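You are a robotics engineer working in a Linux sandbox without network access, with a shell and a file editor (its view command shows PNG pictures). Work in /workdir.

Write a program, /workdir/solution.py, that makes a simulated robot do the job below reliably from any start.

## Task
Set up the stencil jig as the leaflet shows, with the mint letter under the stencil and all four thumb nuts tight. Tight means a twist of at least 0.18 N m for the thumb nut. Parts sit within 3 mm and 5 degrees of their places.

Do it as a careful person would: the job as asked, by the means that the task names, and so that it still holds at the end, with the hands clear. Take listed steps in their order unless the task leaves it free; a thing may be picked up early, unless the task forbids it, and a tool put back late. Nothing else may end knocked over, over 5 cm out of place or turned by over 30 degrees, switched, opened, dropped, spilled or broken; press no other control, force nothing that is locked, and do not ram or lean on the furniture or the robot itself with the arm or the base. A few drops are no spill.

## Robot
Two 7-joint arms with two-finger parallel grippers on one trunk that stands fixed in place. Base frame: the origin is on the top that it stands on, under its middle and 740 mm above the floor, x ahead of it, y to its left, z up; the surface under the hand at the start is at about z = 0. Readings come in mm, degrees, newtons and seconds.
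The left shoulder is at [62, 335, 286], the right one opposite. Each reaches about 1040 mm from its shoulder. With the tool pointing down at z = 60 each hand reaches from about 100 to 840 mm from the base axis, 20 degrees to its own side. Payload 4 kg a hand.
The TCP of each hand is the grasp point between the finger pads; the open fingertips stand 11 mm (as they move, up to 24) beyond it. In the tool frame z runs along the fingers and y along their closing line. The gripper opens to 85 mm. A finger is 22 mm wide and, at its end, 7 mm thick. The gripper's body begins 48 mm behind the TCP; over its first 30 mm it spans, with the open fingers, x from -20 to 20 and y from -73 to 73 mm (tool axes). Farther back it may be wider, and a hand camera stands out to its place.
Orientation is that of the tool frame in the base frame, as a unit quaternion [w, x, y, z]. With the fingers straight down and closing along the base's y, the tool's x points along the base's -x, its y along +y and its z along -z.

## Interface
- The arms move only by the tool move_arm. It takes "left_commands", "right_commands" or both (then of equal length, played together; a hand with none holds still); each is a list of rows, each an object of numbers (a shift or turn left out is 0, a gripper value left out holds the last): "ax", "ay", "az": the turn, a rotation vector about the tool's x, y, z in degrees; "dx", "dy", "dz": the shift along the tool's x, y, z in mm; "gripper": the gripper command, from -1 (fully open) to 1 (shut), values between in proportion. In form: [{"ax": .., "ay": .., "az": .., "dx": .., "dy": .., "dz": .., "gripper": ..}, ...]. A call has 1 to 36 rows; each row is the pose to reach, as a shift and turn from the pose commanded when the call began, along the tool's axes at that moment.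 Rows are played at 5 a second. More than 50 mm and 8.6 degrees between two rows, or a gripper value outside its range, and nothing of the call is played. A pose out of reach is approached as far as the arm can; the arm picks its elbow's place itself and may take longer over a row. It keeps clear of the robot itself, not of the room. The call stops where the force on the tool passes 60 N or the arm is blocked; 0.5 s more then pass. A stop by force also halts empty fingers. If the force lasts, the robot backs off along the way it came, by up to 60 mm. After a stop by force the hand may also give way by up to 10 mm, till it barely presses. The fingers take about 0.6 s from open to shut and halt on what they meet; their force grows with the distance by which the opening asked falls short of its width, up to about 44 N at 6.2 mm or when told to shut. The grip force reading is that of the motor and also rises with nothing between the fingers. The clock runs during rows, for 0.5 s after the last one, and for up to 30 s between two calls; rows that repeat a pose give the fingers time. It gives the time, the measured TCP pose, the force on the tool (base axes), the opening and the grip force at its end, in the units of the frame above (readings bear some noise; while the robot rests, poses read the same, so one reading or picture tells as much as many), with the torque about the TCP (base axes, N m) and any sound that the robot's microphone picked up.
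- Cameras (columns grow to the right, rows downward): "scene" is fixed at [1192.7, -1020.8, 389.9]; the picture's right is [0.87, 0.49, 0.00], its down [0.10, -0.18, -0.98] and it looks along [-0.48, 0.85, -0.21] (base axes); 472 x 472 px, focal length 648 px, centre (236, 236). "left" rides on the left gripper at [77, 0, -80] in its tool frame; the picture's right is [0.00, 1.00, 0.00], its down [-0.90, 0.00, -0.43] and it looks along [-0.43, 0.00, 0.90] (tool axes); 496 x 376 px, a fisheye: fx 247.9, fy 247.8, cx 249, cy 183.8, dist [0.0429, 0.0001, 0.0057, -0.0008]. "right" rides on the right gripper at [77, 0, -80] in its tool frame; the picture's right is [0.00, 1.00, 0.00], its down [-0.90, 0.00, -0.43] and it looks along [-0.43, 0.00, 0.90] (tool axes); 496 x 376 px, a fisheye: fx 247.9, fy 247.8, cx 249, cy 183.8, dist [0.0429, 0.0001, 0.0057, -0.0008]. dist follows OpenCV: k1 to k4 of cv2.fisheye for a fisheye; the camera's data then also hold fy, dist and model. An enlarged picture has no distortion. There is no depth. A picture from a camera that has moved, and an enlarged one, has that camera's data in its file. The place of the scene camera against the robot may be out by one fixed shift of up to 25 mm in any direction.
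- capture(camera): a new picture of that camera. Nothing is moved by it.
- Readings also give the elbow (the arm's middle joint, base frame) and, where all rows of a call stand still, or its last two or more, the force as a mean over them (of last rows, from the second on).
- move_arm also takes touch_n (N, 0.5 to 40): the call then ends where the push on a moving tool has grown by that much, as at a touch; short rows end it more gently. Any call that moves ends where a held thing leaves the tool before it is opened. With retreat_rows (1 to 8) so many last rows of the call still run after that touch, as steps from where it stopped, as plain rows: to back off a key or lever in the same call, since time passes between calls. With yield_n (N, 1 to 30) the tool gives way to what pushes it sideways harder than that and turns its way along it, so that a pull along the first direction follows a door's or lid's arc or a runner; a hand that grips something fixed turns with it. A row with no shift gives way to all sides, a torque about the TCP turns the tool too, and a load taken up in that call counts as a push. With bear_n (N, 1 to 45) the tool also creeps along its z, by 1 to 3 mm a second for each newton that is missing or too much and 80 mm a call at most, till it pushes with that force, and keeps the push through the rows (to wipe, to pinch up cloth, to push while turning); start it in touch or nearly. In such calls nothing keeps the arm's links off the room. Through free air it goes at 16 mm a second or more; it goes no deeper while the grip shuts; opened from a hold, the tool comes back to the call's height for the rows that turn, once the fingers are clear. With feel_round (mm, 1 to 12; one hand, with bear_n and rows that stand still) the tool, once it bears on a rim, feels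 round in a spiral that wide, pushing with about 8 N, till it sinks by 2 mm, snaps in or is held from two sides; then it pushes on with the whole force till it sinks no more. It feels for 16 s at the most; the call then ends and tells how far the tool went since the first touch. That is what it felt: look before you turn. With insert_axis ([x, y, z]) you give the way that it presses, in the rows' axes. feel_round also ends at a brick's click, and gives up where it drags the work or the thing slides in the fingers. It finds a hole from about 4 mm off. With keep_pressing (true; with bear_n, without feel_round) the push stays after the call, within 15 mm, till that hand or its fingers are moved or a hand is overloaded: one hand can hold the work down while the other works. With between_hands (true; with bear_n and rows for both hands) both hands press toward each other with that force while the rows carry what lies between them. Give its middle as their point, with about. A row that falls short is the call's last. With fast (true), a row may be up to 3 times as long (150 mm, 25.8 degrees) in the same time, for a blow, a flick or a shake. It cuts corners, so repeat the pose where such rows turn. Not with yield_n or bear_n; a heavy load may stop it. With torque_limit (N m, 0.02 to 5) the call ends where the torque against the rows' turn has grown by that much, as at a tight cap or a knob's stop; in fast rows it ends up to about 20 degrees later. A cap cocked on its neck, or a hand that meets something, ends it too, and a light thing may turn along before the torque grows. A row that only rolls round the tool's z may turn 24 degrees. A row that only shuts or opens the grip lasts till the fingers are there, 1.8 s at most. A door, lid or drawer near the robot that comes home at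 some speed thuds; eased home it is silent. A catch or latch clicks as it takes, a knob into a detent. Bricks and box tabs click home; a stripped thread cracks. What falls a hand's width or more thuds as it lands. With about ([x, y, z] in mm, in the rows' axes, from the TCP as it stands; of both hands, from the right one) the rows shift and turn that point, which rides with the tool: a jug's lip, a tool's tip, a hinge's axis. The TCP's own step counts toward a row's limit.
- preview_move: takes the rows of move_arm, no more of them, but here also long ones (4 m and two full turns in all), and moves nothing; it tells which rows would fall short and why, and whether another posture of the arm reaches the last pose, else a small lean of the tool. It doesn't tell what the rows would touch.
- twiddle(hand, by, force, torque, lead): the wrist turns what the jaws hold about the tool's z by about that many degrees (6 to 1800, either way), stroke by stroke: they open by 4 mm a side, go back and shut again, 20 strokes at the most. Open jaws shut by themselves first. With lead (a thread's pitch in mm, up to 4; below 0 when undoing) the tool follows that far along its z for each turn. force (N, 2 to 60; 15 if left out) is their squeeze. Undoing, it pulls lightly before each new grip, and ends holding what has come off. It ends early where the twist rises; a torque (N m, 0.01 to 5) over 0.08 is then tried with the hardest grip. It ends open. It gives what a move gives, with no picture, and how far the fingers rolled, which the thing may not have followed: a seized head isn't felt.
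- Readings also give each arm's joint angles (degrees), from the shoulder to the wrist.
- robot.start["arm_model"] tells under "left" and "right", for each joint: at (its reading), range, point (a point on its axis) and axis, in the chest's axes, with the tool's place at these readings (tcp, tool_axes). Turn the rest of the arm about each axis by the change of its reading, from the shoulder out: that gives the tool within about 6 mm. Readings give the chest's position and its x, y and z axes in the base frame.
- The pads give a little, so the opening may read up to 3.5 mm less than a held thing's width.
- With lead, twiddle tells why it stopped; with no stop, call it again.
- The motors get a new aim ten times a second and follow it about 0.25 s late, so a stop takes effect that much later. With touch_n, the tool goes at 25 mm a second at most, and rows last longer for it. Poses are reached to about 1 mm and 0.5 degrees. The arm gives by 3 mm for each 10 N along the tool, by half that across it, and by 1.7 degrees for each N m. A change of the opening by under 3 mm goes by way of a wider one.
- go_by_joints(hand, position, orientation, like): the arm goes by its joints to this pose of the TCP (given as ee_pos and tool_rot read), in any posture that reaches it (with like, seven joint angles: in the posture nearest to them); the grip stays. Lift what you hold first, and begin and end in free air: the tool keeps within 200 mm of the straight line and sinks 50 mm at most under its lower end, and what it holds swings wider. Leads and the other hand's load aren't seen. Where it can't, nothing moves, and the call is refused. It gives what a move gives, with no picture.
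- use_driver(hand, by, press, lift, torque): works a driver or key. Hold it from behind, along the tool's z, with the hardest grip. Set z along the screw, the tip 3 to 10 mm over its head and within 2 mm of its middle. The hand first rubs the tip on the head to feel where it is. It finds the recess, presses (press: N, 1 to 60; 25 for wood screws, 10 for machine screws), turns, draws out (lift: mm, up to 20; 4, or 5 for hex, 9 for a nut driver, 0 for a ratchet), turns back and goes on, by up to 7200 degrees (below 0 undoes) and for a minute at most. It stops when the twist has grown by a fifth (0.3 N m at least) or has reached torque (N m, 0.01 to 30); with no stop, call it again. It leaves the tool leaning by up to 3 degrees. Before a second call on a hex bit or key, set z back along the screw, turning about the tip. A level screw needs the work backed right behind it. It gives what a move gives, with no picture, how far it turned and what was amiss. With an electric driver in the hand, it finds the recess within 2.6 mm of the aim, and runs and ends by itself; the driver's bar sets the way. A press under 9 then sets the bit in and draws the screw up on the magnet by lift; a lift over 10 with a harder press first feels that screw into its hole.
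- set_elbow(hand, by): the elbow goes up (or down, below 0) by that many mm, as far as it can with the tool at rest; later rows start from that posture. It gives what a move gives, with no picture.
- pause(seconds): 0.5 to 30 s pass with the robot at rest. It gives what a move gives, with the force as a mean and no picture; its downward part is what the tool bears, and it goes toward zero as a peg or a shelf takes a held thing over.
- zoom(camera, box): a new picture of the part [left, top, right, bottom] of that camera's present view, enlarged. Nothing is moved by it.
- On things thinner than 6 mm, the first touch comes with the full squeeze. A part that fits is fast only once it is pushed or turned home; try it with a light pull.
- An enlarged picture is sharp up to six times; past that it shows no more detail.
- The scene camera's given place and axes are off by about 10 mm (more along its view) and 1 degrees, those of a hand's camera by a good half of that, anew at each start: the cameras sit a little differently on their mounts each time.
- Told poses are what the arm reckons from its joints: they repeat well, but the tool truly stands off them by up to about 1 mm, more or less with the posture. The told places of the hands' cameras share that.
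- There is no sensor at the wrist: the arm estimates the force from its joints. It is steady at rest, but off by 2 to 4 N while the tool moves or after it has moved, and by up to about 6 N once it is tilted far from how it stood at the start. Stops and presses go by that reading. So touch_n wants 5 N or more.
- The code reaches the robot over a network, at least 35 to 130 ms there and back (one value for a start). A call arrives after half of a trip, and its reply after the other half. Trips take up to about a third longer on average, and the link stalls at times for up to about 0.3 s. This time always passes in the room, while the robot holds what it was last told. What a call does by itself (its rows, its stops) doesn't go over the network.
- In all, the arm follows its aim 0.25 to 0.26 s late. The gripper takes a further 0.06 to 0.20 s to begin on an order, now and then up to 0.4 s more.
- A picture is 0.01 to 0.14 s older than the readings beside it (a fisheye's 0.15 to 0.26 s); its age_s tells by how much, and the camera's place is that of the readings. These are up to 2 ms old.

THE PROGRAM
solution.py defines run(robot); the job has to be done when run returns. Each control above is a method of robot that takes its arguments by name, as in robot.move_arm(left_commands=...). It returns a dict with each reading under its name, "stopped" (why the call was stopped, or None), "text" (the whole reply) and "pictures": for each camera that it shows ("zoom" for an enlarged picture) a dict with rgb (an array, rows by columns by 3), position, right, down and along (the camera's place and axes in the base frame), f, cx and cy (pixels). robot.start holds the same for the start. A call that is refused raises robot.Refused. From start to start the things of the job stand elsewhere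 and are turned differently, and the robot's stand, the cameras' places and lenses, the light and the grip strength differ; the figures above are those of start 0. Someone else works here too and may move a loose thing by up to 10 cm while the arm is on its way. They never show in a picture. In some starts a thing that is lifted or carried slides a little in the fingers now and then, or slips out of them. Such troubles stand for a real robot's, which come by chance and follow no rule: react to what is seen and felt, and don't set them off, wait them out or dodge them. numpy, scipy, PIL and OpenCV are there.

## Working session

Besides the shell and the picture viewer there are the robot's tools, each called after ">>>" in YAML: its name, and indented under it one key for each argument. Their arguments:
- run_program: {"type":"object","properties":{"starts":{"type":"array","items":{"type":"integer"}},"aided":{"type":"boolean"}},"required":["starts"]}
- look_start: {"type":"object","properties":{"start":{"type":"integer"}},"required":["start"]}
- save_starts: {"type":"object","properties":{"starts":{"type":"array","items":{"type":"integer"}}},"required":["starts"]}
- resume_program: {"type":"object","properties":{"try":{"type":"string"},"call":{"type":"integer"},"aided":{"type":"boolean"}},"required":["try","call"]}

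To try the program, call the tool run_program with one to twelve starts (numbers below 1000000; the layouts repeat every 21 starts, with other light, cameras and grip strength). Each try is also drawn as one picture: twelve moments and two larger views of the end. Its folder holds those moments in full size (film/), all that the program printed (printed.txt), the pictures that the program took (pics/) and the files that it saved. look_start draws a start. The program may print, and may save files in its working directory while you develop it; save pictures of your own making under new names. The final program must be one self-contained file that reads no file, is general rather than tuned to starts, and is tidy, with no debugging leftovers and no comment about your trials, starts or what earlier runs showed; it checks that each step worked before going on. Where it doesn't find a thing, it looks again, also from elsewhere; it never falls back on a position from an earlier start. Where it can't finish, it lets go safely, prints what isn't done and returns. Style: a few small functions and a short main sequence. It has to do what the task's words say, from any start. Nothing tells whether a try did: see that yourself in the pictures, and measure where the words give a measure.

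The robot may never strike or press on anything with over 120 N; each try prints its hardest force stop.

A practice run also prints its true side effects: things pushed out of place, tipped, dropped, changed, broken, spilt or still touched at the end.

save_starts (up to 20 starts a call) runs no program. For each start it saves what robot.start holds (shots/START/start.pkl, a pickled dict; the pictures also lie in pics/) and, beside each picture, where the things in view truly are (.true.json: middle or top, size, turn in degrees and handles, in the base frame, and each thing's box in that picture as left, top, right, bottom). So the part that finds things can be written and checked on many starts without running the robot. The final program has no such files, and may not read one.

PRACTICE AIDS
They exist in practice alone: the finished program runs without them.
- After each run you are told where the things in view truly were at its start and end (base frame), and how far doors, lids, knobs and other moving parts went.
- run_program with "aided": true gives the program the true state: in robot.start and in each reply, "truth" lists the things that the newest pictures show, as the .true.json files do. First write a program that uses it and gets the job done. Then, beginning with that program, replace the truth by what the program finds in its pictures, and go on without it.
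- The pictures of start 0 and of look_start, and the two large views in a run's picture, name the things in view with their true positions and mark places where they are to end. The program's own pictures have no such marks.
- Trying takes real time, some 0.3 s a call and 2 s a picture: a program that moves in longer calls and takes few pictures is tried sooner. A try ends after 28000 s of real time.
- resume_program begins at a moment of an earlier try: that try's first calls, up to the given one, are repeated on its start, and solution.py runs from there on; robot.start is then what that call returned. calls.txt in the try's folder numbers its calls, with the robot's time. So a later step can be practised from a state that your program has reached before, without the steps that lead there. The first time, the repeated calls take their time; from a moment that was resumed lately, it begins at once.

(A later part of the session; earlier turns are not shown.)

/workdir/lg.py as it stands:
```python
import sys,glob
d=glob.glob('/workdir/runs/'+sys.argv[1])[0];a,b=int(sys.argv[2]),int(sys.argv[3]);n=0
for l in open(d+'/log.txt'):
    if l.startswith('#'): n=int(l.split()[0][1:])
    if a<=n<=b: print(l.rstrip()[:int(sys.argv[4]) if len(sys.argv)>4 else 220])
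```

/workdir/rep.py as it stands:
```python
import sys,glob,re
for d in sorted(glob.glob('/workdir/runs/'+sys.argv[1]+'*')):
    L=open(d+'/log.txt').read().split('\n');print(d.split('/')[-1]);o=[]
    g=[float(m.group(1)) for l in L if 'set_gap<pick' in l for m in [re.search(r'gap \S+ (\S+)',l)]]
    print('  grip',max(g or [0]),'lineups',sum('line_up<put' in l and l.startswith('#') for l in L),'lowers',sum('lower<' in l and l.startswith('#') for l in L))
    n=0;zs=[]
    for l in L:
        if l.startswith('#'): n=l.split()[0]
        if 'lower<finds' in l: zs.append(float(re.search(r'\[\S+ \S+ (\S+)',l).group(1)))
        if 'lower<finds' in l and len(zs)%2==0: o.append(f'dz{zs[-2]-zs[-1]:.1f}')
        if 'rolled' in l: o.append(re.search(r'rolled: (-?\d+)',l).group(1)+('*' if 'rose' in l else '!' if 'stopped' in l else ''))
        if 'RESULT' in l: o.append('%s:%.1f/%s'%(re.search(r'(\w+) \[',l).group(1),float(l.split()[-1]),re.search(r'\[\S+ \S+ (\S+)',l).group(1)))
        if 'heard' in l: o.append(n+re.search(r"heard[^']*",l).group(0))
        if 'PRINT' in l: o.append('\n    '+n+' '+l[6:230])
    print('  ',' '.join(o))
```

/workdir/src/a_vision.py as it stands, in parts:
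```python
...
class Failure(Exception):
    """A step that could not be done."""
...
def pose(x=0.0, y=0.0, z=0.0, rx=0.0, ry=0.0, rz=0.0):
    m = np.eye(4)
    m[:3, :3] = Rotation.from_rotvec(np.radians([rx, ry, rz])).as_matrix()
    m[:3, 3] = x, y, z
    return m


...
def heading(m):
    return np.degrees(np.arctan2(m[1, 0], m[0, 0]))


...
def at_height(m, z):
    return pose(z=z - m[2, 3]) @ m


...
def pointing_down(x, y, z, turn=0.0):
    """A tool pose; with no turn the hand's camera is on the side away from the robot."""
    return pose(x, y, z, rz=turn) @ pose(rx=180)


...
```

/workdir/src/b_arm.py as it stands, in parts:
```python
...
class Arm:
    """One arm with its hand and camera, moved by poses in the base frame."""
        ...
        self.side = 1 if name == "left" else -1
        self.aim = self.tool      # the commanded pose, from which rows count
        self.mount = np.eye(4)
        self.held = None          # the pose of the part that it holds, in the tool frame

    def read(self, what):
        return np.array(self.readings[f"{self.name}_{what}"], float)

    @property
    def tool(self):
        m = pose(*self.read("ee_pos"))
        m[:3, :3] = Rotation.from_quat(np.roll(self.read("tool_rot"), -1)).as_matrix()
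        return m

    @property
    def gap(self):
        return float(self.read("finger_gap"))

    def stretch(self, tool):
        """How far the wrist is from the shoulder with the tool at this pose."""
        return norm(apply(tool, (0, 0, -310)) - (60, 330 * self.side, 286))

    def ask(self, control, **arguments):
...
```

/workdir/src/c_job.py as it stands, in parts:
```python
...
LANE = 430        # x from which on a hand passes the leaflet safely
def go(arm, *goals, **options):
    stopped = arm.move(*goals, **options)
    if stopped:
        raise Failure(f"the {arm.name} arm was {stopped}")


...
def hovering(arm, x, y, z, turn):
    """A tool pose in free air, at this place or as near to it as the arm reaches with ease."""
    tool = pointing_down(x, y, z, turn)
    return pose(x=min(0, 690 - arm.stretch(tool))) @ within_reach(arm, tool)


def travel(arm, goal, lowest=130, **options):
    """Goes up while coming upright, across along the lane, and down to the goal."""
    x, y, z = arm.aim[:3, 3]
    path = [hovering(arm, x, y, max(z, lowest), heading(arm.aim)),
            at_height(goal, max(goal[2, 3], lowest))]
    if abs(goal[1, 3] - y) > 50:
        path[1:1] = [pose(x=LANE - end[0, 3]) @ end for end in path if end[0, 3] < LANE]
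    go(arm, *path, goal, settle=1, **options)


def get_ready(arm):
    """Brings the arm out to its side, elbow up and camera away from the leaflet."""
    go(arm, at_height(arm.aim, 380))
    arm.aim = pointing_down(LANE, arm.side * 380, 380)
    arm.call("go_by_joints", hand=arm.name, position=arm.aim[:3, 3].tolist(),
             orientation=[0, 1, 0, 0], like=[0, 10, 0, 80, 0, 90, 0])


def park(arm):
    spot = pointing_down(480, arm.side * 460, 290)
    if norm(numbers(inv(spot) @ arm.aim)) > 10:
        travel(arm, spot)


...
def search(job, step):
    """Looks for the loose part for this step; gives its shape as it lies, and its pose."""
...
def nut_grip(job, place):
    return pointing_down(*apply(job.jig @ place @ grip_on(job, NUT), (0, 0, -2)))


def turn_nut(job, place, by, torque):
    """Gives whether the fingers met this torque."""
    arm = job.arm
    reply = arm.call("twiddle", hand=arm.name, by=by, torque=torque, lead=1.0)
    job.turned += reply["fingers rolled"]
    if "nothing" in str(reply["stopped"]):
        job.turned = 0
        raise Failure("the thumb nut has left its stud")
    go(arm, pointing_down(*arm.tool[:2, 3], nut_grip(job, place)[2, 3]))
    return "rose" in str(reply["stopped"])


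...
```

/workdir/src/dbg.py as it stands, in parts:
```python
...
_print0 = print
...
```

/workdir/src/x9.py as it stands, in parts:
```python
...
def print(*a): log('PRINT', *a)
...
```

```bash
cd /workdir && cp old/final_030.py solution.py; python3 rep.py 039
```

```text
039_start1003
  grip 43.1 lineups 15 lowers 10
   stop:0.6/1.02 stop:0.2/0.66 letter:0.6/-0.99 rail:0.5/0.13 rail:0.8/0.57 frame:0.7/-0.26 dz2.1 810 810 435* 1* 1* nut:0.2/0.39 dz2.5 810 810 390* 
    #231 Setback: the left arm was at the end of its reach. 
    #232 Setback: the left arm was at the end of its reach. 
    #233 Setback: the left arm was at the end of its reach. 
    #234 Setback: the left arm was at the end of its reach. 
    #235 Setback: the left arm was at the end of its reach. 
    #236 Setback: the left arm was at the end of its reach. 
    #237 Setback: the left arm was at the end of its reach. 
    #238 Setback: the left arm was at the end of its reach. 
    #239 Setback: the left arm was at the end of its reach. 
    #240 Setback: the left arm was at the end of its reach. 
    #241 Setback: the left arm was at the end of its reach. 
    #242 Setback: the left arm was at the end of its reach. 
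    #243 Setback: the left arm was at the end of its reach. 
    #244 Setback: the left arm was at the end of its reach. 
    #245 Setback: the left arm was at the end of its reach. 
    #246 Setback: the left arm was at the end of its reach. 
    #247 Setback: the left arm was at the end of its reach. 
    #248 Setback: the left arm was at the end of its reach. 
    #249 Setback: the left arm was at the end of its reach. 
    #250 Setback: the left arm was at the end of its reach. 
    #251 Setback: the left arm was at the end of its reach. 
    #252 Setback: the left arm was at the end of its reach. 
    #253 Setback: the left arm was at the end of its reach. 
    #254 Setback: the left arm was at the end of its reach. 
    #254 Not done: thumb nut, thumb nut, thumb nut
039_start146
  grip 28.2 lineups 15 lowers 12
   stop:0.8/-1.14 stop:0.5/-1.06 letter:0.9/-0.94 rail:0.8/-0.34 rail:0.7/-0.92 frame:0.9/-0.16 dz2.1 810 810 420* 17* 60 nut:0.2/-0.05 dz2.2 810 810 399* 
    #239 Setback: the left arm was at the end of its reach. 
    #240 Setback: the left arm was at the end of its reach. 
    #241 Setback: the left arm was at the end of its reach. 
    #242 Setback: the left arm was at the end of its reach. 
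    #243 Setback: the left arm was at the end of its reach. 
    #244 Setback: the left arm was at the end of its reach. 
    #245 Setback: the left arm was at the end of its reach. 
    #246 Setback: the left arm was at the end of its reach. 
    #247 Setback: the left arm was at the end of its reach. 
    #248 Setback: the left arm was at the end of its reach. 
    #249 Setback: the left arm was at the end of its reach. 
    #250 Setback: the left arm was at the end of its reach. 
    #251 Setback: the left arm was at the end of its reach. 
    #252 Setback: the left arm was at the end of its reach. 
    #253 Setback: the left arm was at the end of its reach. 
    #254 Setback: the left arm was at the end of its reach. 
    #255 Setback: the left arm was at the end of its reach. 
    #256 Setback: the left arm was at the end of its reach. 
    #257 Setback: the left arm was at the end of its reach. 
    #258 Setback: the left arm was at the end of its reach. 
    #259 Setback: the left arm was at the end of its reach. 
    #260 Setback: the left arm was at the end of its reach. 
    #261 Setback: the left arm was at the end of its reach. 
    #262 Setback: the left arm was at the end of its reach. 
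    #262 Not done: thumb nut, thumb nut, thumb nut
039_start151
  grip 21.2 lineups 16 lowers 14
   stop:0.2/0.34 stop:0.5/0.44 letter:0.8/-0.62 rail:1.0/-0.13 rail:0.7/0.16 frame:0.9/-0.1 dz2.2 810 810 454* 60 60 nut:0.7/0.6 dz2.2 810 810 443* 60 60 nut:0.4/1.16 dz2.1 810 810 413* 60 60 nut:0.6/0.89 dz2.1 810 810 430* 60 60 nut:0.4/0.66
039_start153
  grip 29.9 lineups 17 lowers 10
   stop:0.3/-1 stop:0.6/-1.39 letter:0.5/-1.44 rail:0.6/-0.89 rail:0.5/-0.78 frame:0.7/-0.29 dz2.1 810 810 441* 60 22* nut:1.4/-0.06 dz2.3 810 810 390* 
    #241 Setback: the left arm was at the end of its reach. 
    #242 Setback: the left arm was at the end of its reach. 
    #243 Setback: the left arm was at the end of its reach. 
    #244 Setback: the left arm was at the end of its reach. 
    #245 Setback: the left arm was at the end of its reach. 
    #246 Setback: the left arm was at the end of its reach. 
    #247 Setback: the left arm was at the end of its reach. 
    #248 Setback: the left arm was at the end of its reach. 
    #249 Setback: the left arm was at the end of its reach. 
    #250 Setback: the left arm was at the end of its reach. 
    #251 Setback: the left arm was at the end of its reach. 
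    #252 Setback: the left arm was at the end of its reach. 
    #253 Setback: the left arm was at the end of its reach. 
    #254 Setback: the left arm was at the end of its reach. 
    #255 Setback: the left arm was at the end of its reach. 
    #256 Setback: the left arm was at the end of its reach. 
    #257 Setback: the left arm was at the end of its reach. 
    #258 Setback: the left arm was at the end of its reach. 
    #259 Setback: the left arm was at the end of its reach. 
    #260 Setback: the left arm was at the end of its reach. 
    #261 Setback: the left arm was at the end of its reach. 
    #262 Setback: the left arm was at the end of its reach. 
    #263 Setback: the left arm was at the end of its reach. 
    #264 Setback: the left arm was at the end of its reach. 
    #264 Not done: thumb nut, thumb nut, thumb nut
039_start163
  grip 32.1 lineups 13 lowers 10
   stop:0.5/-0.79 stop:0.6/-0.5 letter:0.7/-1.03 
    #101 Setback: the right arm was stopped in row 7 (right hand): the held thing left the tool; the commanded pose is now the measured one. 
    #110 EXAMINE side rail [438 35 18] -> ('[0 0]', '[438.18 34.78 18.99 -0.44 -0.1 0.02]') rail:0.9/-0.31 rail:0.9/-0.77 frame:0.7/-0.39 dz2.4 810 810 434* 2* 2* nut:0.1/-0.29 dz2.3 810 810 401* 
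    #244 Setback: the left arm was at the end of its reach. 
    #245 Setback: the left arm was at the end of its reach. 
    #246 Setback: the left arm was at the end of its reach. 
    #247 Setback: the left arm was at the end of its reach. 
    #248 Setback: the left arm was at the end of its reach. 
    #249 Setback: the left arm was at the end of its reach. 
    #250 Setback: the left arm was at the end of its reach. 
    #251 Setback: the left arm was at the end of its reach. 
    #252 Setback: the left arm was at the end of its reach. 
    #253 Setback: the left arm was at the end of its reach. 
    #254 Setback: the left arm was at the end of its reach. 
    #255 Setback: the left arm was at the end of its reach. 
    #256 Setback: the left arm was at the end of its reach. 
    #257 Setback: the left arm was at the end of its reach. 
    #258 Setback: the left arm was at the end of its reach. 
    #259 Setback: the left arm was at the end of its reach. 
    #260 Setback: the left arm was at the end of its reach. 
    #261 Setback: the left arm was at the end of its reach. 
    #262 Setback: the left arm was at the end of its reach. 
    #263 Setback: the left arm was at the end of its reach. 
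    #264 Setback: the left arm was at the end of its reach. 
    #265 Setback: the left arm was at the end of its reach. 
    #266 Setback: the left arm was at the end of its reach. 
    #267 Setback: the left arm was at the end of its reach. 
    #267 Not done: thumb nut, thumb nut, thumb nut
039_start168
  grip 26.1 lineups 14 lowers 11
   stop:0.5/-0.87 stop:0.3/-1.35 letter:0.8/-0.94 
    #96 Setback: the side rail is no longer where it was. 
    #104 EXAMINE side rail [458 248 94] -> ('[0 0]', '[408.19 276.51 19.06 4.96 0.14 10.14]') rail:0.5/-0.9 rail:0.9/-0.43 frame:1.0/-0.12 dz0.1 810 810 420* 60 36* nut:0.4/0.13 dz-4.1 810 810 401* 
    #246 Setback: the left arm was at the end of its reach. 
    #247 Setback: the left arm was at the end of its reach. 
    #248 Setback: the left arm was at the end of its reach. 
    #249 Setback: the left arm was at the end of its reach. 
    #250 Setback: the left arm was at the end of its reach. 
    #251 Setback: the left arm was at the end of its reach. 
    #252 Setback: the left arm was at the end of its reach. 
    #253 Setback: the left arm was at the end of its reach. 
    #254 Setback: the left arm was at the end of its reach. 
    #255 Setback: the left arm was at the end of its reach. 
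    #256 Setback: the left arm was at the end of its reach. 
    #257 Setback: the left arm was at the end of its reach. 
    #258 Setback: the left arm was at the end of its reach. 
    #259 Setback: the left arm was at the end of its reach. 
    #260 Setback: the left arm was at the end of its reach. 
    #261 Setback: the left arm was at the end of its reach. 
    #262 Setback: the left arm was at the end of its reach. 
    #263 Setback: the left arm was at the end of its reach. 
    #264 Setback: the left arm was at the end of its reach. 
    #265 Setback: the left arm was at the end of its reach. 
    #266 Setback: the left arm was at the end of its reach. 
    #267 Setback: the left arm was at the end of its reach. 
    #268 Setback: the left arm was at the end of its reach. 
    #269 Setback: the left arm was at the end of its reach. 
    #269 Not done: thumb nut, thumb nut, thumb nut
039_start170
  grip 32.2 lineups 18 lowers 10
   
    #38 Setback: the end stop has slipped out. 
    #48 EXAMINE end stop [499 -22 27] -> ('[90 0]', '[504.52 -23.39 48.23 -7.4 3.39 -65.16]') 
    #57 Setback: the grip missed the end stop. 
    #65 EXAMINE end stop [499 -22 26] -> ('[90 0]', '[504.19 -23.3 48.25 -6.27 2.46 -65.28]') 
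    #73 Setback: the end stop is askew in the fingers. 
    #85 EXAMINE end stop [406 325 18] -> ('[0 0]', '[404.99 327.62 15.96 7.75 7.46 82.68]') stop:0.6/0.26 stop:0.2/0.08 letter:0.8/-0.42 rail:0.9/0.05 
    #194 Setback: the left arm was stopped in row 11 (left hand): the held thing left the tool; the commanded pose is now the measured one. 
    #204 EXAMINE side rail [476 -101 32] -> None 
    #209 EXAMINE side rail [457 199 17] -> ('[0 0]', '[457.32 198.96 18.88 -0.12 -0.37 -4.02]') rail:0.6/0.43 frame:0.9/0.05 dz2.1 810 810 415* 1* 1* nut:0.3/0.46 dz2.5 810 810 402* 
    #326 Setback: the left arm was at the end of its reach. 
    #327 Setback: the left arm was at the end of its reach. 
    #328 Setback: the left arm was at the end of its reach. 
    #329 Setback: the left arm was at the end of its reach. 
    #330 Setback: the left arm was at the end of its reach. 
    #331 Setback: the left arm was at the end of its reach. 
    #332 Setback: the left arm was at the end of its reach. 
    #333 Setback: the left arm was at the end of its reach. 
    #334 Setback: the left arm was at the end of its reach. 
    #335 Setback: the left arm was at the end of its reach. 
    #336 Setback: the left arm was at the end of its reach. 
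    #337 Setback: the left arm was at the end of its reach. 
    #338 Setback: the left arm was at the end of its reach. 
    #339 Setback: the left arm was at the end of its reach. 
    #340 Setback: the left arm was at the end of its reach. 
    #341 Setback: the left arm was at the end of its reach. 
    #342 Setback: the left arm was at the end of its reach. 
    #343 Setback: the left arm was at the end of its reach. 
    #344 Setback: the left arm was at the end of its reach. 
    #345 Setback: the left arm was at the end of its reach. 
    #346 Setback: the left arm was at the end of its reach. 
    #347 Setback: the left arm was at the end of its reach. 
    #348 Setback: the left arm was at the end of its reach. 
    #349 Setback: the left arm was at the end of its reach. 
    #349 Not done: thumb nut, thumb nut, thumb nut
039_start5009
  grip 37.0 lineups 15 lowers 10
   stop:0.5/-0.27 stop:0.4/-0.31 letter:0.5/-1.34 rail:0.5/-0.43 rail:1.1/-0.44 frame:0.2/-0.26 dz2.5 810 810 414* 33* 1* nut:0.5/0.19 dz2.0 810 810 401* 
    #231 Setback: the left arm was at the end of its reach. 
    #232 Setback: the left arm was at the end of its reach. 
    #233 Setback: the left arm was at the end of its reach. 
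    #234 Setback: the left arm was at the end of its reach. 
    #235 Setback: the left arm was at the end of its reach. 
    #236 Setback: the left arm was at the end of its reach. 
    #237 Setback: the left arm was at the end of its reach. 
    #238 Setback: the left arm was at the end of its reach. 
    #239 Setback: the left arm was at the end of its reach. 
    #240 Setback: the left arm was at the end of its reach. 
    #241 Setback: the left arm was at the end of its reach. 
    #242 Setback: the left arm was at the end of its reach. 
    #243 Setback: the left arm was at the end of its reach. 
    #244 Setback: the left arm was at the end of its reach. 
    #245 Setback: the left arm was at the end of its reach. 
    #246 Setback: the left arm was at the end of its reach. 
    #247 Setback: the left arm was at the end of its reach. 
    #248 Setback: the left arm was at the end of its reach. 
    #249 Setback: the left arm was at the end of its reach. 
    #250 Setback: the left arm was at the end of its reach. 
    #251 Setback: the left arm was at the end of its reach. 
    #252 Setback: the left arm was at the end of its reach. 
    #253 Setback: the left arm was at the end of its reach. 
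    #254 Setback: the left arm was at the end of its reach. 
    #254 Not done: thumb nut, thumb nut, thumb nut
```

```bash
cd /workdir && python3 lg.py 039_start1003 222 232 520 | cut -c1-520 | sed 's/ T \[[^]]*\]//'; cat > /tmp/q.py <<'E'
import glob,re,collections
D=collections.defaultdict(list)
for run in sorted(glob.glob('/workdir/runs/029_*')+glob.glob('/workdir/runs/039_*')+glob.glob('/workdir/runs/024_*')):
    for l in open(run+'/log.txt'):
        if "'by':" in l:
            h=float(re.search(r'\[(?:\S+ ){5}(\S+)\]',l)[1]);r=float(re.search(r'rolled: ([\d.]+)',l)[1])
            if r>100: D[(l.split()[2],round(r/30)*30)].append(round(h/10)*10)
for k in sorted(D): print(k,dict(collections.Counter(D[k])))
E
python3 /tmp/q.py
```

```text
#222 t494.0 l takes_thread<put [380.5 -69.4 89.3 -0.5 0.5 -120.8] F [-1.1 -3.7 -4.7] gap 27.2 42.7
#223 t494.8 l takes_thread<put [380.5 -69.4 89.3 -0.4 0.4 -120.7] F [-2.2 -3.2 0] gap 27.2 41.8
#224 t495.9 l set_gap<takes_thread [381.6 -68.7 89.2 -0.4 0.4 -120.8] F [-0.3 -0.7 -0.5] gap 40.4 0.1
#225 t499.7 l takes_thread<put [380.7 -69.7 89.4 -0.3 -0.8 -0.3] F [-1.4 -1.4 -0.4] gap 40.4 0.1
#226 t561.2 l turn_nut<<genexpr> [380.2 -68.9 86.6 0.3 -1.3 -90.6] F [-0.6 1.2 0.2] gap 41.2 0.0 {'by': 810, 'torque': 0.25, 'lead': 1.0} ['fingers rolled: 810.0', 'strokes: 6']
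#227 t564.1 l turn_nut<<genexpr> [379.8 -68.4 86.5 0.2 -0.2 0] F [-1.3 -1.1 -0.3] gap 41.2 0.0
#228 t626.1 l turn_nut<<genexpr> [380.4 -69.4 84.5 0.3 -0.3 -89.9] F [-0.4 -0.3 -0.8] gap 41.2 0.0 {'by': 810, 'torque': 0.25, 'lead': 1.0} ['fingers rolled: 810.0', 'strokes: 6']
#229 t629.0 l turn_nut<<genexpr> [380.9 -69.7 84.7 -0.1 -0.1 -0] F [0.1 -2.4 0.7] gap 41.2 0.0
#230 t660.6 l turn_nut<<genexpr> [380.8 -69 83.6 0.1 -0.1 146.2] F [-0.6 -1.3 -1.3] gap 40.8 0.1 {'by': 810, 'torque': 0.25, 'lead': 1.0} ['fingers rolled: 390.0', 'strokes: 4', 'stopped: the twist at the wrist rose to the torque asked for']
#231 t663.7 l turn_nut<<genexpr> [378.6 -68.1 84.3 0.1 -0.2 77.5] F [0.4 1.2 0.5] gap 40.8 0.0  ['left hand out of reach, approached as far as the arm can: row 10 (row 10: joint 7 at its end (1 is at the shoulder); short by 2.0 mm and 8.0 degrees)']
PRINT Setback: the left arm was at the end of its reach.
#232 t664.9 l travel<find_jig [380.5 -67.5 129.7 0.1 -0.3 77.5] F [-0.5 -0.4 -0.3] gap 40.8 0.0  ['left hand out of reach, approached as far as the arm can: row 3 (row 3: joint 6, 7 at its end (1 is at the shoulder); short by 24.0 mm and 0.0 degrees)']
PRINT Setback: the left arm was at the end of its reach.
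('l', 390) {150: 1, 160: 3, 140: 3}
('l', 420) {-80: 1}
('l', 450) {-90: 1}
('l', 540) {-150: 15, -160: 4, -130: 5, -140: 12}
('l', 570) {-150: 6, -140: 3, -160: 1}
('l', 780) {-90: 1}
('l', 810) {-90: 112}
('r', 420) {-30: 2, -10: 2, -20: 3}
('r', 450) {-40: 2}
('r', 510) {-170: 1}
('r', 540) {30: 4, 40: 3, -20: 12, -10: 5, 20: 2, -30: 6, -40: 1, 50: 1}
('r', 570) {20: 2, 30: 4, 40: 2, -30: 3, -20: 1}
('r', 690) {10: 1}
('r', 720) {0: 1}
('r', 810) {-90: 116}
```

```bash
cd /workdir && cp src/b_arm.py old/b_arm_030.py && python3 - <<'E'
s=open('src/b_arm.py').read()
s=s.replace('''    def stretch(self, tool):''','''    @property
    def winding(self):
        """The tool's heading, counted on past half a turn by the wrist's last joint."""
        rough = -self.side * self.read("joint angles")[6]
        return rough + (heading(self.aim) - rough + 180) % 360 - 180

    def stretch(self, tool):''')
open('src/b_arm.py','w').write(s)
s=open('src/c_job.py').read()
old=s[s.index('def travel('):s.index('def get_ready')]
new='''def headings(arm, last):
    """Headings from the present one to the last, so close that the wrist turns the right way."""
    return np.linspace(arm.winding, last, 2 + int(abs(last - arm.winding) / 160))


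def travel(arm, goal, lowest=130, **options):
    """Goes up while coming upright, across along the lane, and down to the goal."""
    x, y, z = arm.aim[:3, 3]
    rise = [hovering(arm, x, y, max(z, lowest), turn) for turn in headings(arm, heading(goal))[:-1]]
    over = at_height(goal, max(goal[2, 3], lowest))
    lane = [pose(x=LANE - end[0, 3]) @ end for end in (rise[-1], over)
            if end[0, 3] < LANE and abs(goal[1, 3] - y) > 50]
    go(arm, *rise, *lane, over, goal, settle=1, **options)


'''
s=s.replace(old,new)
old=s[s.index('    if "nothing" in str(reply["stopped"]):'):s.index('    return "rose" in')]
new='''    x, y, z = *arm.tool[:2, 3], nut_grip(job, place)[2, 3]
    go(arm, *(pointing_down(x, y, z, turn) for turn in headings(arm, 0)[1:]))
    if "nothing" in str(reply["stopped"]):
        job.turned = 0
        raise Failure("the thumb nut has left its stud")
'''
s=s.replace(old,new)
open('src/c_job.py','w').write(s)
E
sed -n '/^def turn_nut/,/^def tighten/p' src/c_job.py; grep -n "lower<finds\|takes_thread<put\|fit thumb nut inspect" runs/039_start168/log.txt | head -14 | cut -c1-210 | sed 's/ T \[[^]]*\]//'; grep -h -A1 "nothing" runs/*/log.txt | cut -c1-330 | head -6
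```

```text
def turn_nut(job, place, by, torque):
    """Gives whether the fingers met this torque."""
    arm = job.arm
    reply = arm.call("twiddle", hand=arm.name, by=by, torque=torque, lead=1.0)
    job.turned += reply["fingers rolled"]
    x, y, z = *arm.tool[:2, 3], nut_grip(job, place)[2, 3]
    go(arm, *(pointing_down(x, y, z, turn) for turn in headings(arm, 0)[1:]))
    if "nothing" in str(reply["stopped"]):
        job.turned = 0
        raise Failure("the thumb nut has left its stud")
    return "rose" in str(reply["stopped"])


def tighten(job, place):
193:    fit thumb nut inspect<inspect [177, 178] [507.86 7.18 106.5 -0.39 1.43 -0.23] d [-1.19 -0.58 0 -0.05 1.43 -0] 0.79
196:    fit thumb nut inspect<inspect [180, 181] [539.02 8.09 87.67 -0.13 0.72 -0.11] d [0.19 -0.24 0 -0.08 0.43 -0] 0.78
199:    fit thumb nut inspect<inspect [183, 184] [538.81 8.94 87.85 -0.04 -0.26 0.34] d [-0.12 0.64 0 -0.02 -0.18 0] 0.78
202:#186 t278.8 r lower<finds_stud [540.6 5.3 90.4 0.4 -2.2 0.4] F [0.6 1 2.6] gap 26.9 26.0 {'touch_n': 9} ['stopped in row 10 (right hand): TOUCH']
205:    fit thumb nut inspect<inspect [189, 190] [540.59 9.29 89.81 0.19 -2.02 -0.11] d [1.54 -0.18 -0 -0.01 -1.64 0] 0.78
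208:    fit thumb nut inspect<inspect [192, 193] [539.76 8.69 87.5 -0.11 0.23 -0.11] d [0.01 -0.36 -0 0.05 0.07 0] 0.8
211:#195 t285.6 r lower<finds_stud [539.4 4.2 90.3 -0 0 -0.1] F [-0.2 0.3 2.5] gap 26.9 26.2 {'touch_n': 9} ['stopped in row 8 (right hand): TOUCH']
213:#197 t289.3 r lower<finds_stud [539.1 9 88 0 0.1 -0.1] F [-0.1 0 1.7] gap 26.9 26.4 {'touch_n': 9} ['stopped in row 9 (right hand): TOUCH']
214:#198 t294.4 r takes_thread<put [539.6 8.3 87.7 0.2 -0.1 -120.5] F [1.4 4.2 -2.6] gap 26.9 26.0  
215:#199 t295.2 r takes_thread<put [539.6 8.3 87.7 0.2 -0 -120.3] F [0.3 2.7 0.7] gap 26.9 26.0  
217:#201 t299.9 r takes_thread<put [539.5 8.9 88.3 -0.1 0 0] F [-0.5 1.6 0.3] gap 39.3 0.1  
229:    fit thumb nut inspect<inspect [213, 214] [538.69 5.91 76.13 0.24 -0.56 -0.02] d [-0.63 -2.64 0.13 0.24 -0.56 0] 0.89
243:    fit thumb nut inspect<inspect [225, 226] [511.19 127.29 106.3 0.13 -1 -0.92] d [0.18 -0.11 0 0.13 -1.23 0] 0.79
246:    fit thumb nut inspect<inspect [228, 229] [380.17 130.65 88.2 0.06 0.87 -0.92] d [0.07 0.08 -0 0.04 0.61 0] 0.78
#176 t225.3 r place<run [554.9 8.7 90.4 -0.2 -0.3 30.1] F [1.9 -1.1 0.5] T [0.04 -0.04 -0.02] gap 0.0 {'by': 1800, 'force': 15, 'torque': 0.25, 'lead': 1.0} ['heard: thud, thud', 'fingers rolled: 150.0', 'strokes: 2', 'stopped: the grip shut on nothing']
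#179 t227.5 r place<run [554.9 8.7 90.4 -0.2 -0.3 30.1] F [1.8 -1 0.5] T [0.07 -0.07 -0.02] gap 0.0 {'by': 1800, 'force': 15, 'torque': 0.25, 'lead': 1.0} ['fingers rolled: 0.0', 'strokes: 0', 'stopped: the jaws are shut, and hold nothing']
#182 t229.6 r place<run [554.9 8.7 90.4 -0.2 -0.3 30.1] F [1.5 -0.9 0.3] T [0.08 -0.13 -0.04] gap 0.0 {'by': 1800, 'force': 15, 'torque': 0.25, 'lead': 1.0} ['fingers rolled: 0.0', 'strokes: 0', 'stopped: the jaws are shut, and hold nothing']
#185 t230.9 r set_gap<place [554.9 8.7 90.4 -0.2 -0.3 30.1] F [1.6 -0.8 0.2] T [0.05 -0.18 -0.03] gap 36.8  
```

```bash
cd /workdir && cat > src/x15.py <<'E'


def run(robot):
    readings = dict(robot.start)
    arms = Arm(robot, "left", readings), Arm(robot, "right", readings)
    for arm in arms: get_ready(arm)
    for arm in arms:
        out = []
        for x, y in ((300, 380), (640, 560), (400, -200), (600, -100), (260, 250)):
            for turn in (130, -70):
                travel(arm, hovering(arm, x, arm.side * y, 200, arm.side * turn), 200)
                out.append(f"{arm.winding:.0f}/{-arm.side * arm.read('joint angles')[6]:.0f}")
        travel(arm, pointing_down(450, 0, 200))
        go(arm, pointing_down(450, 0, 200, -100), pointing_down(450, 0, 200, -215)) if arm.side > 0 else go(arm, pointing_down(450, 0, 200, 100), pointing_down(450, 0, 200, 215))
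        out.append(f"| {arm.winding:.0f}")
        park(arm)
        _print0(arm.name, *out, f"{arm.winding:.0f}", arm.read('joint angles'))
    _print0(robot.start['arm_model']['left'])
E
cat src/a_vision.py src/b_arm.py src/c_job.py src/dbg.py src/x15.py | sed "s/_print0(robot.start\['arm_model'\]\['left'\])/pass/" > solution.py
```

```text
(no output)
```

>>> run_program:
  starts: [0]
  aided: true

```text
start 0: the program ran to its end; ended at 188 s after 32 calls; force stops 0; side effects: none; picture: runs/040_start0/film.png
truly, at the start (base frame, mm): stencil jig middle [460.0, 70.0, 33.0], turned 90.0 degrees; side rail middle [459.0, 253.0, 9.0], turned 97.0 degrees; end stop middle [575.0, 438.0, 8.0], turned 95.0 degrees; side rail middle [441.0, 327.0, 9.0], turned 87.0 degrees; end stop middle [259.0, 350.0, 8.0], turned 119.0 degrees; small serif letter middle [485.0, -316.0, 9.0], turned 110.0 degrees; stencil frame middle [422.0, -158.0, 7.0], turned 92.0 degrees; thumb nut middle [662.0, -55.0, 10.0], turned 104.0 degrees; thumb nut middle [604.0, -102.0, 10.0], turned 75.0 degrees; thumb nut middle [614.0, 222.0, 10.0], turned 98.0 degrees; thumb nut middle [589.0, 282.0, 10.0], turned 74.0 degrees; leaflet middle [180.0, 0.0, 133.0], turned 96.0 degrees
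truly, at the end (base frame, mm): stencil jig middle [460.0, 70.0, 33.0], turned 90.0 degrees; side rail middle [459.0, 253.0, 9.0], turned 97.0 degrees; end stop middle [575.0, 438.0, 8.0], turned 95.0 degrees; side rail middle [441.0, 327.0, 9.0], turned 87.0 degrees; end stop middle [259.0, 350.0, 8.0], turned 119.0 degrees; small serif letter middle [485.0, -316.0, 9.0], turned 110.0 degrees; stencil frame middle [422.0, -158.0, 7.0], turned 92.0 degrees; thumb nut middle [662.0, -55.0, 10.0], turned 104.0 degrees; thumb nut middle [604.0, -102.0, 10.0], turned 75.0 degrees; thumb nut middle [614.0, 222.0, 10.0], turned 98.0 degrees; thumb nut middle [589.0, 282.0, 10.0], turned 74.0 degrees
left 130/118 -70/-82 130/96 -70/-87 130/175 -70/-8 130/162 -70/-27 130/157 -70/-27 | -215 0 [ 13.9  22.5  46.1  87.8 -16.6  76.9  33.7]
right -130/-117 70/82 -130/-96 70/86 -130/-176 70/9 -130/-162 70/27 -130/-156 70/26 | 215 0 [ 10.2  21.4  39.8  87.5 -13.8  76.2  31. ]
```

```bash
cd /workdir && cat src/a_vision.py src/b_arm.py src/c_job.py > solution.py && wc -l solution.py && python3 -c "import ast;ast.parse(open('solution.py').read())" && cat src/b_arm.py
```

```text
1066 solution.py


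# ---------------------------------------------------------------- an arm

class Arm:
    """One arm with its hand and camera, moved by poses in the base frame."""

    def __init__(self, robot, name, readings):
        self.robot, self.name, self.readings = robot, name, readings
        self.side = 1 if name == "left" else -1
        self.aim = self.tool      # the commanded pose, from which rows count
        self.mount = np.eye(4)
        self.held = None          # the pose of the part that it holds, in the tool frame

    def read(self, what):
        return np.array(self.readings[f"{self.name}_{what}"], float)

    @property
    def tool(self):
        m = pose(*self.read("ee_pos"))
        m[:3, :3] = Rotation.from_quat(np.roll(self.read("tool_rot"), -1)).as_matrix()
        return m

    @property
    def gap(self):
        return float(self.read("finger_gap"))

    @property
    def winding(self):
        """The tool's heading, counted on past half a turn by the wrist's last joint."""
        rough = -self.side * self.read("joint angles")[6]
        return rough + (heading(self.aim) - rough + 180) % 360 - 180

    def stretch(self, tool):
        """How far the wrist is from the shoulder with the tool at this pose."""
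        return norm(apply(tool, (0, 0, -310)) - (60, 330 * self.side, 286))

    def ask(self, control, **arguments):
        try:
            return getattr(self.robot, control)(**arguments)
        except self.robot.Refused as refusal:
            self.aim = self.tool
            raise Failure(f"{control} was refused: {refusal}") from refusal

    def call(self, control, **arguments):
        reply = self.ask(control, **arguments)
        self.readings.update(reply)
        miss = numbers(inv(self.aim) @ self.tool)
        self.aim = self.aim @ pose(*np.where(abs(miss) > 1.5, miss, miss / 4))
        return reply

    def play(self, rows, **options):
        return self.call("move_arm", **{f"{self.name}_commands": rows}, **options)

    def move(self, *goals, step=40.0, settle=0, gap=None, **options):
        """Goes through the goals on straight lines; gives the reason if it didn't get there."""
        poses = [self.aim]
        for goal in goals:
            start = poses[-1]
            change = numbers(inv(start) @ goal)
            count = int(max(norm(change[:3]) / step, norm(change[3:]) / 8)) + 1
            poses += [start @ pose(*change * (k + 1) / count) for k in range(count)]
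        poses = poses[1:] + poses[-1:] * settle
        while poses:
            batch, poses = poses[:36], poses[36:]
            changes = [numbers(inv(self.aim) @ goal).tolist() for goal in batch]
            rows = [dict(zip(("dx", "dy", "dz", "ax", "ay", "az"), change)) for change in changes]
            if gap is not None:
                rows[0]["gripper"] = 1 - 2 * float(gap) / 85
            self.aim = batch[-1]
            reply = self.play(rows, **options)
            if reply["stopped"] or "out of reach" in reply["text"]:
                return reply["stopped"] or "at the end of its reach"
        return None

    def set_gap(self, gap):
        self.play([{"gripper": 1 - 2 * float(gap) / 85}])

    def look(self):
        picture = self.ask("capture", camera=self.name)["pictures"][self.name]
        return View(picture, self.tool, self.gap, self.mount)

    def look_closer(self, view, points, margin=20):
        """An enlarged view of these points, which the given view shows."""
        pixels = view.project(points)
        size = view.rgb.shape[1::-1]
        low = np.clip(pixels.min(axis=0) - margin, 0, np.subtract(size, 40))
        high = np.clip(pixels.max(axis=0) + margin, low + 40, size)
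        reply = self.ask("zoom", camera=self.name, box=[int(value) for value in (*low, *high)])
        return View(reply["pictures"]["zoom"], self.tool, self.gap, self.mount)
```

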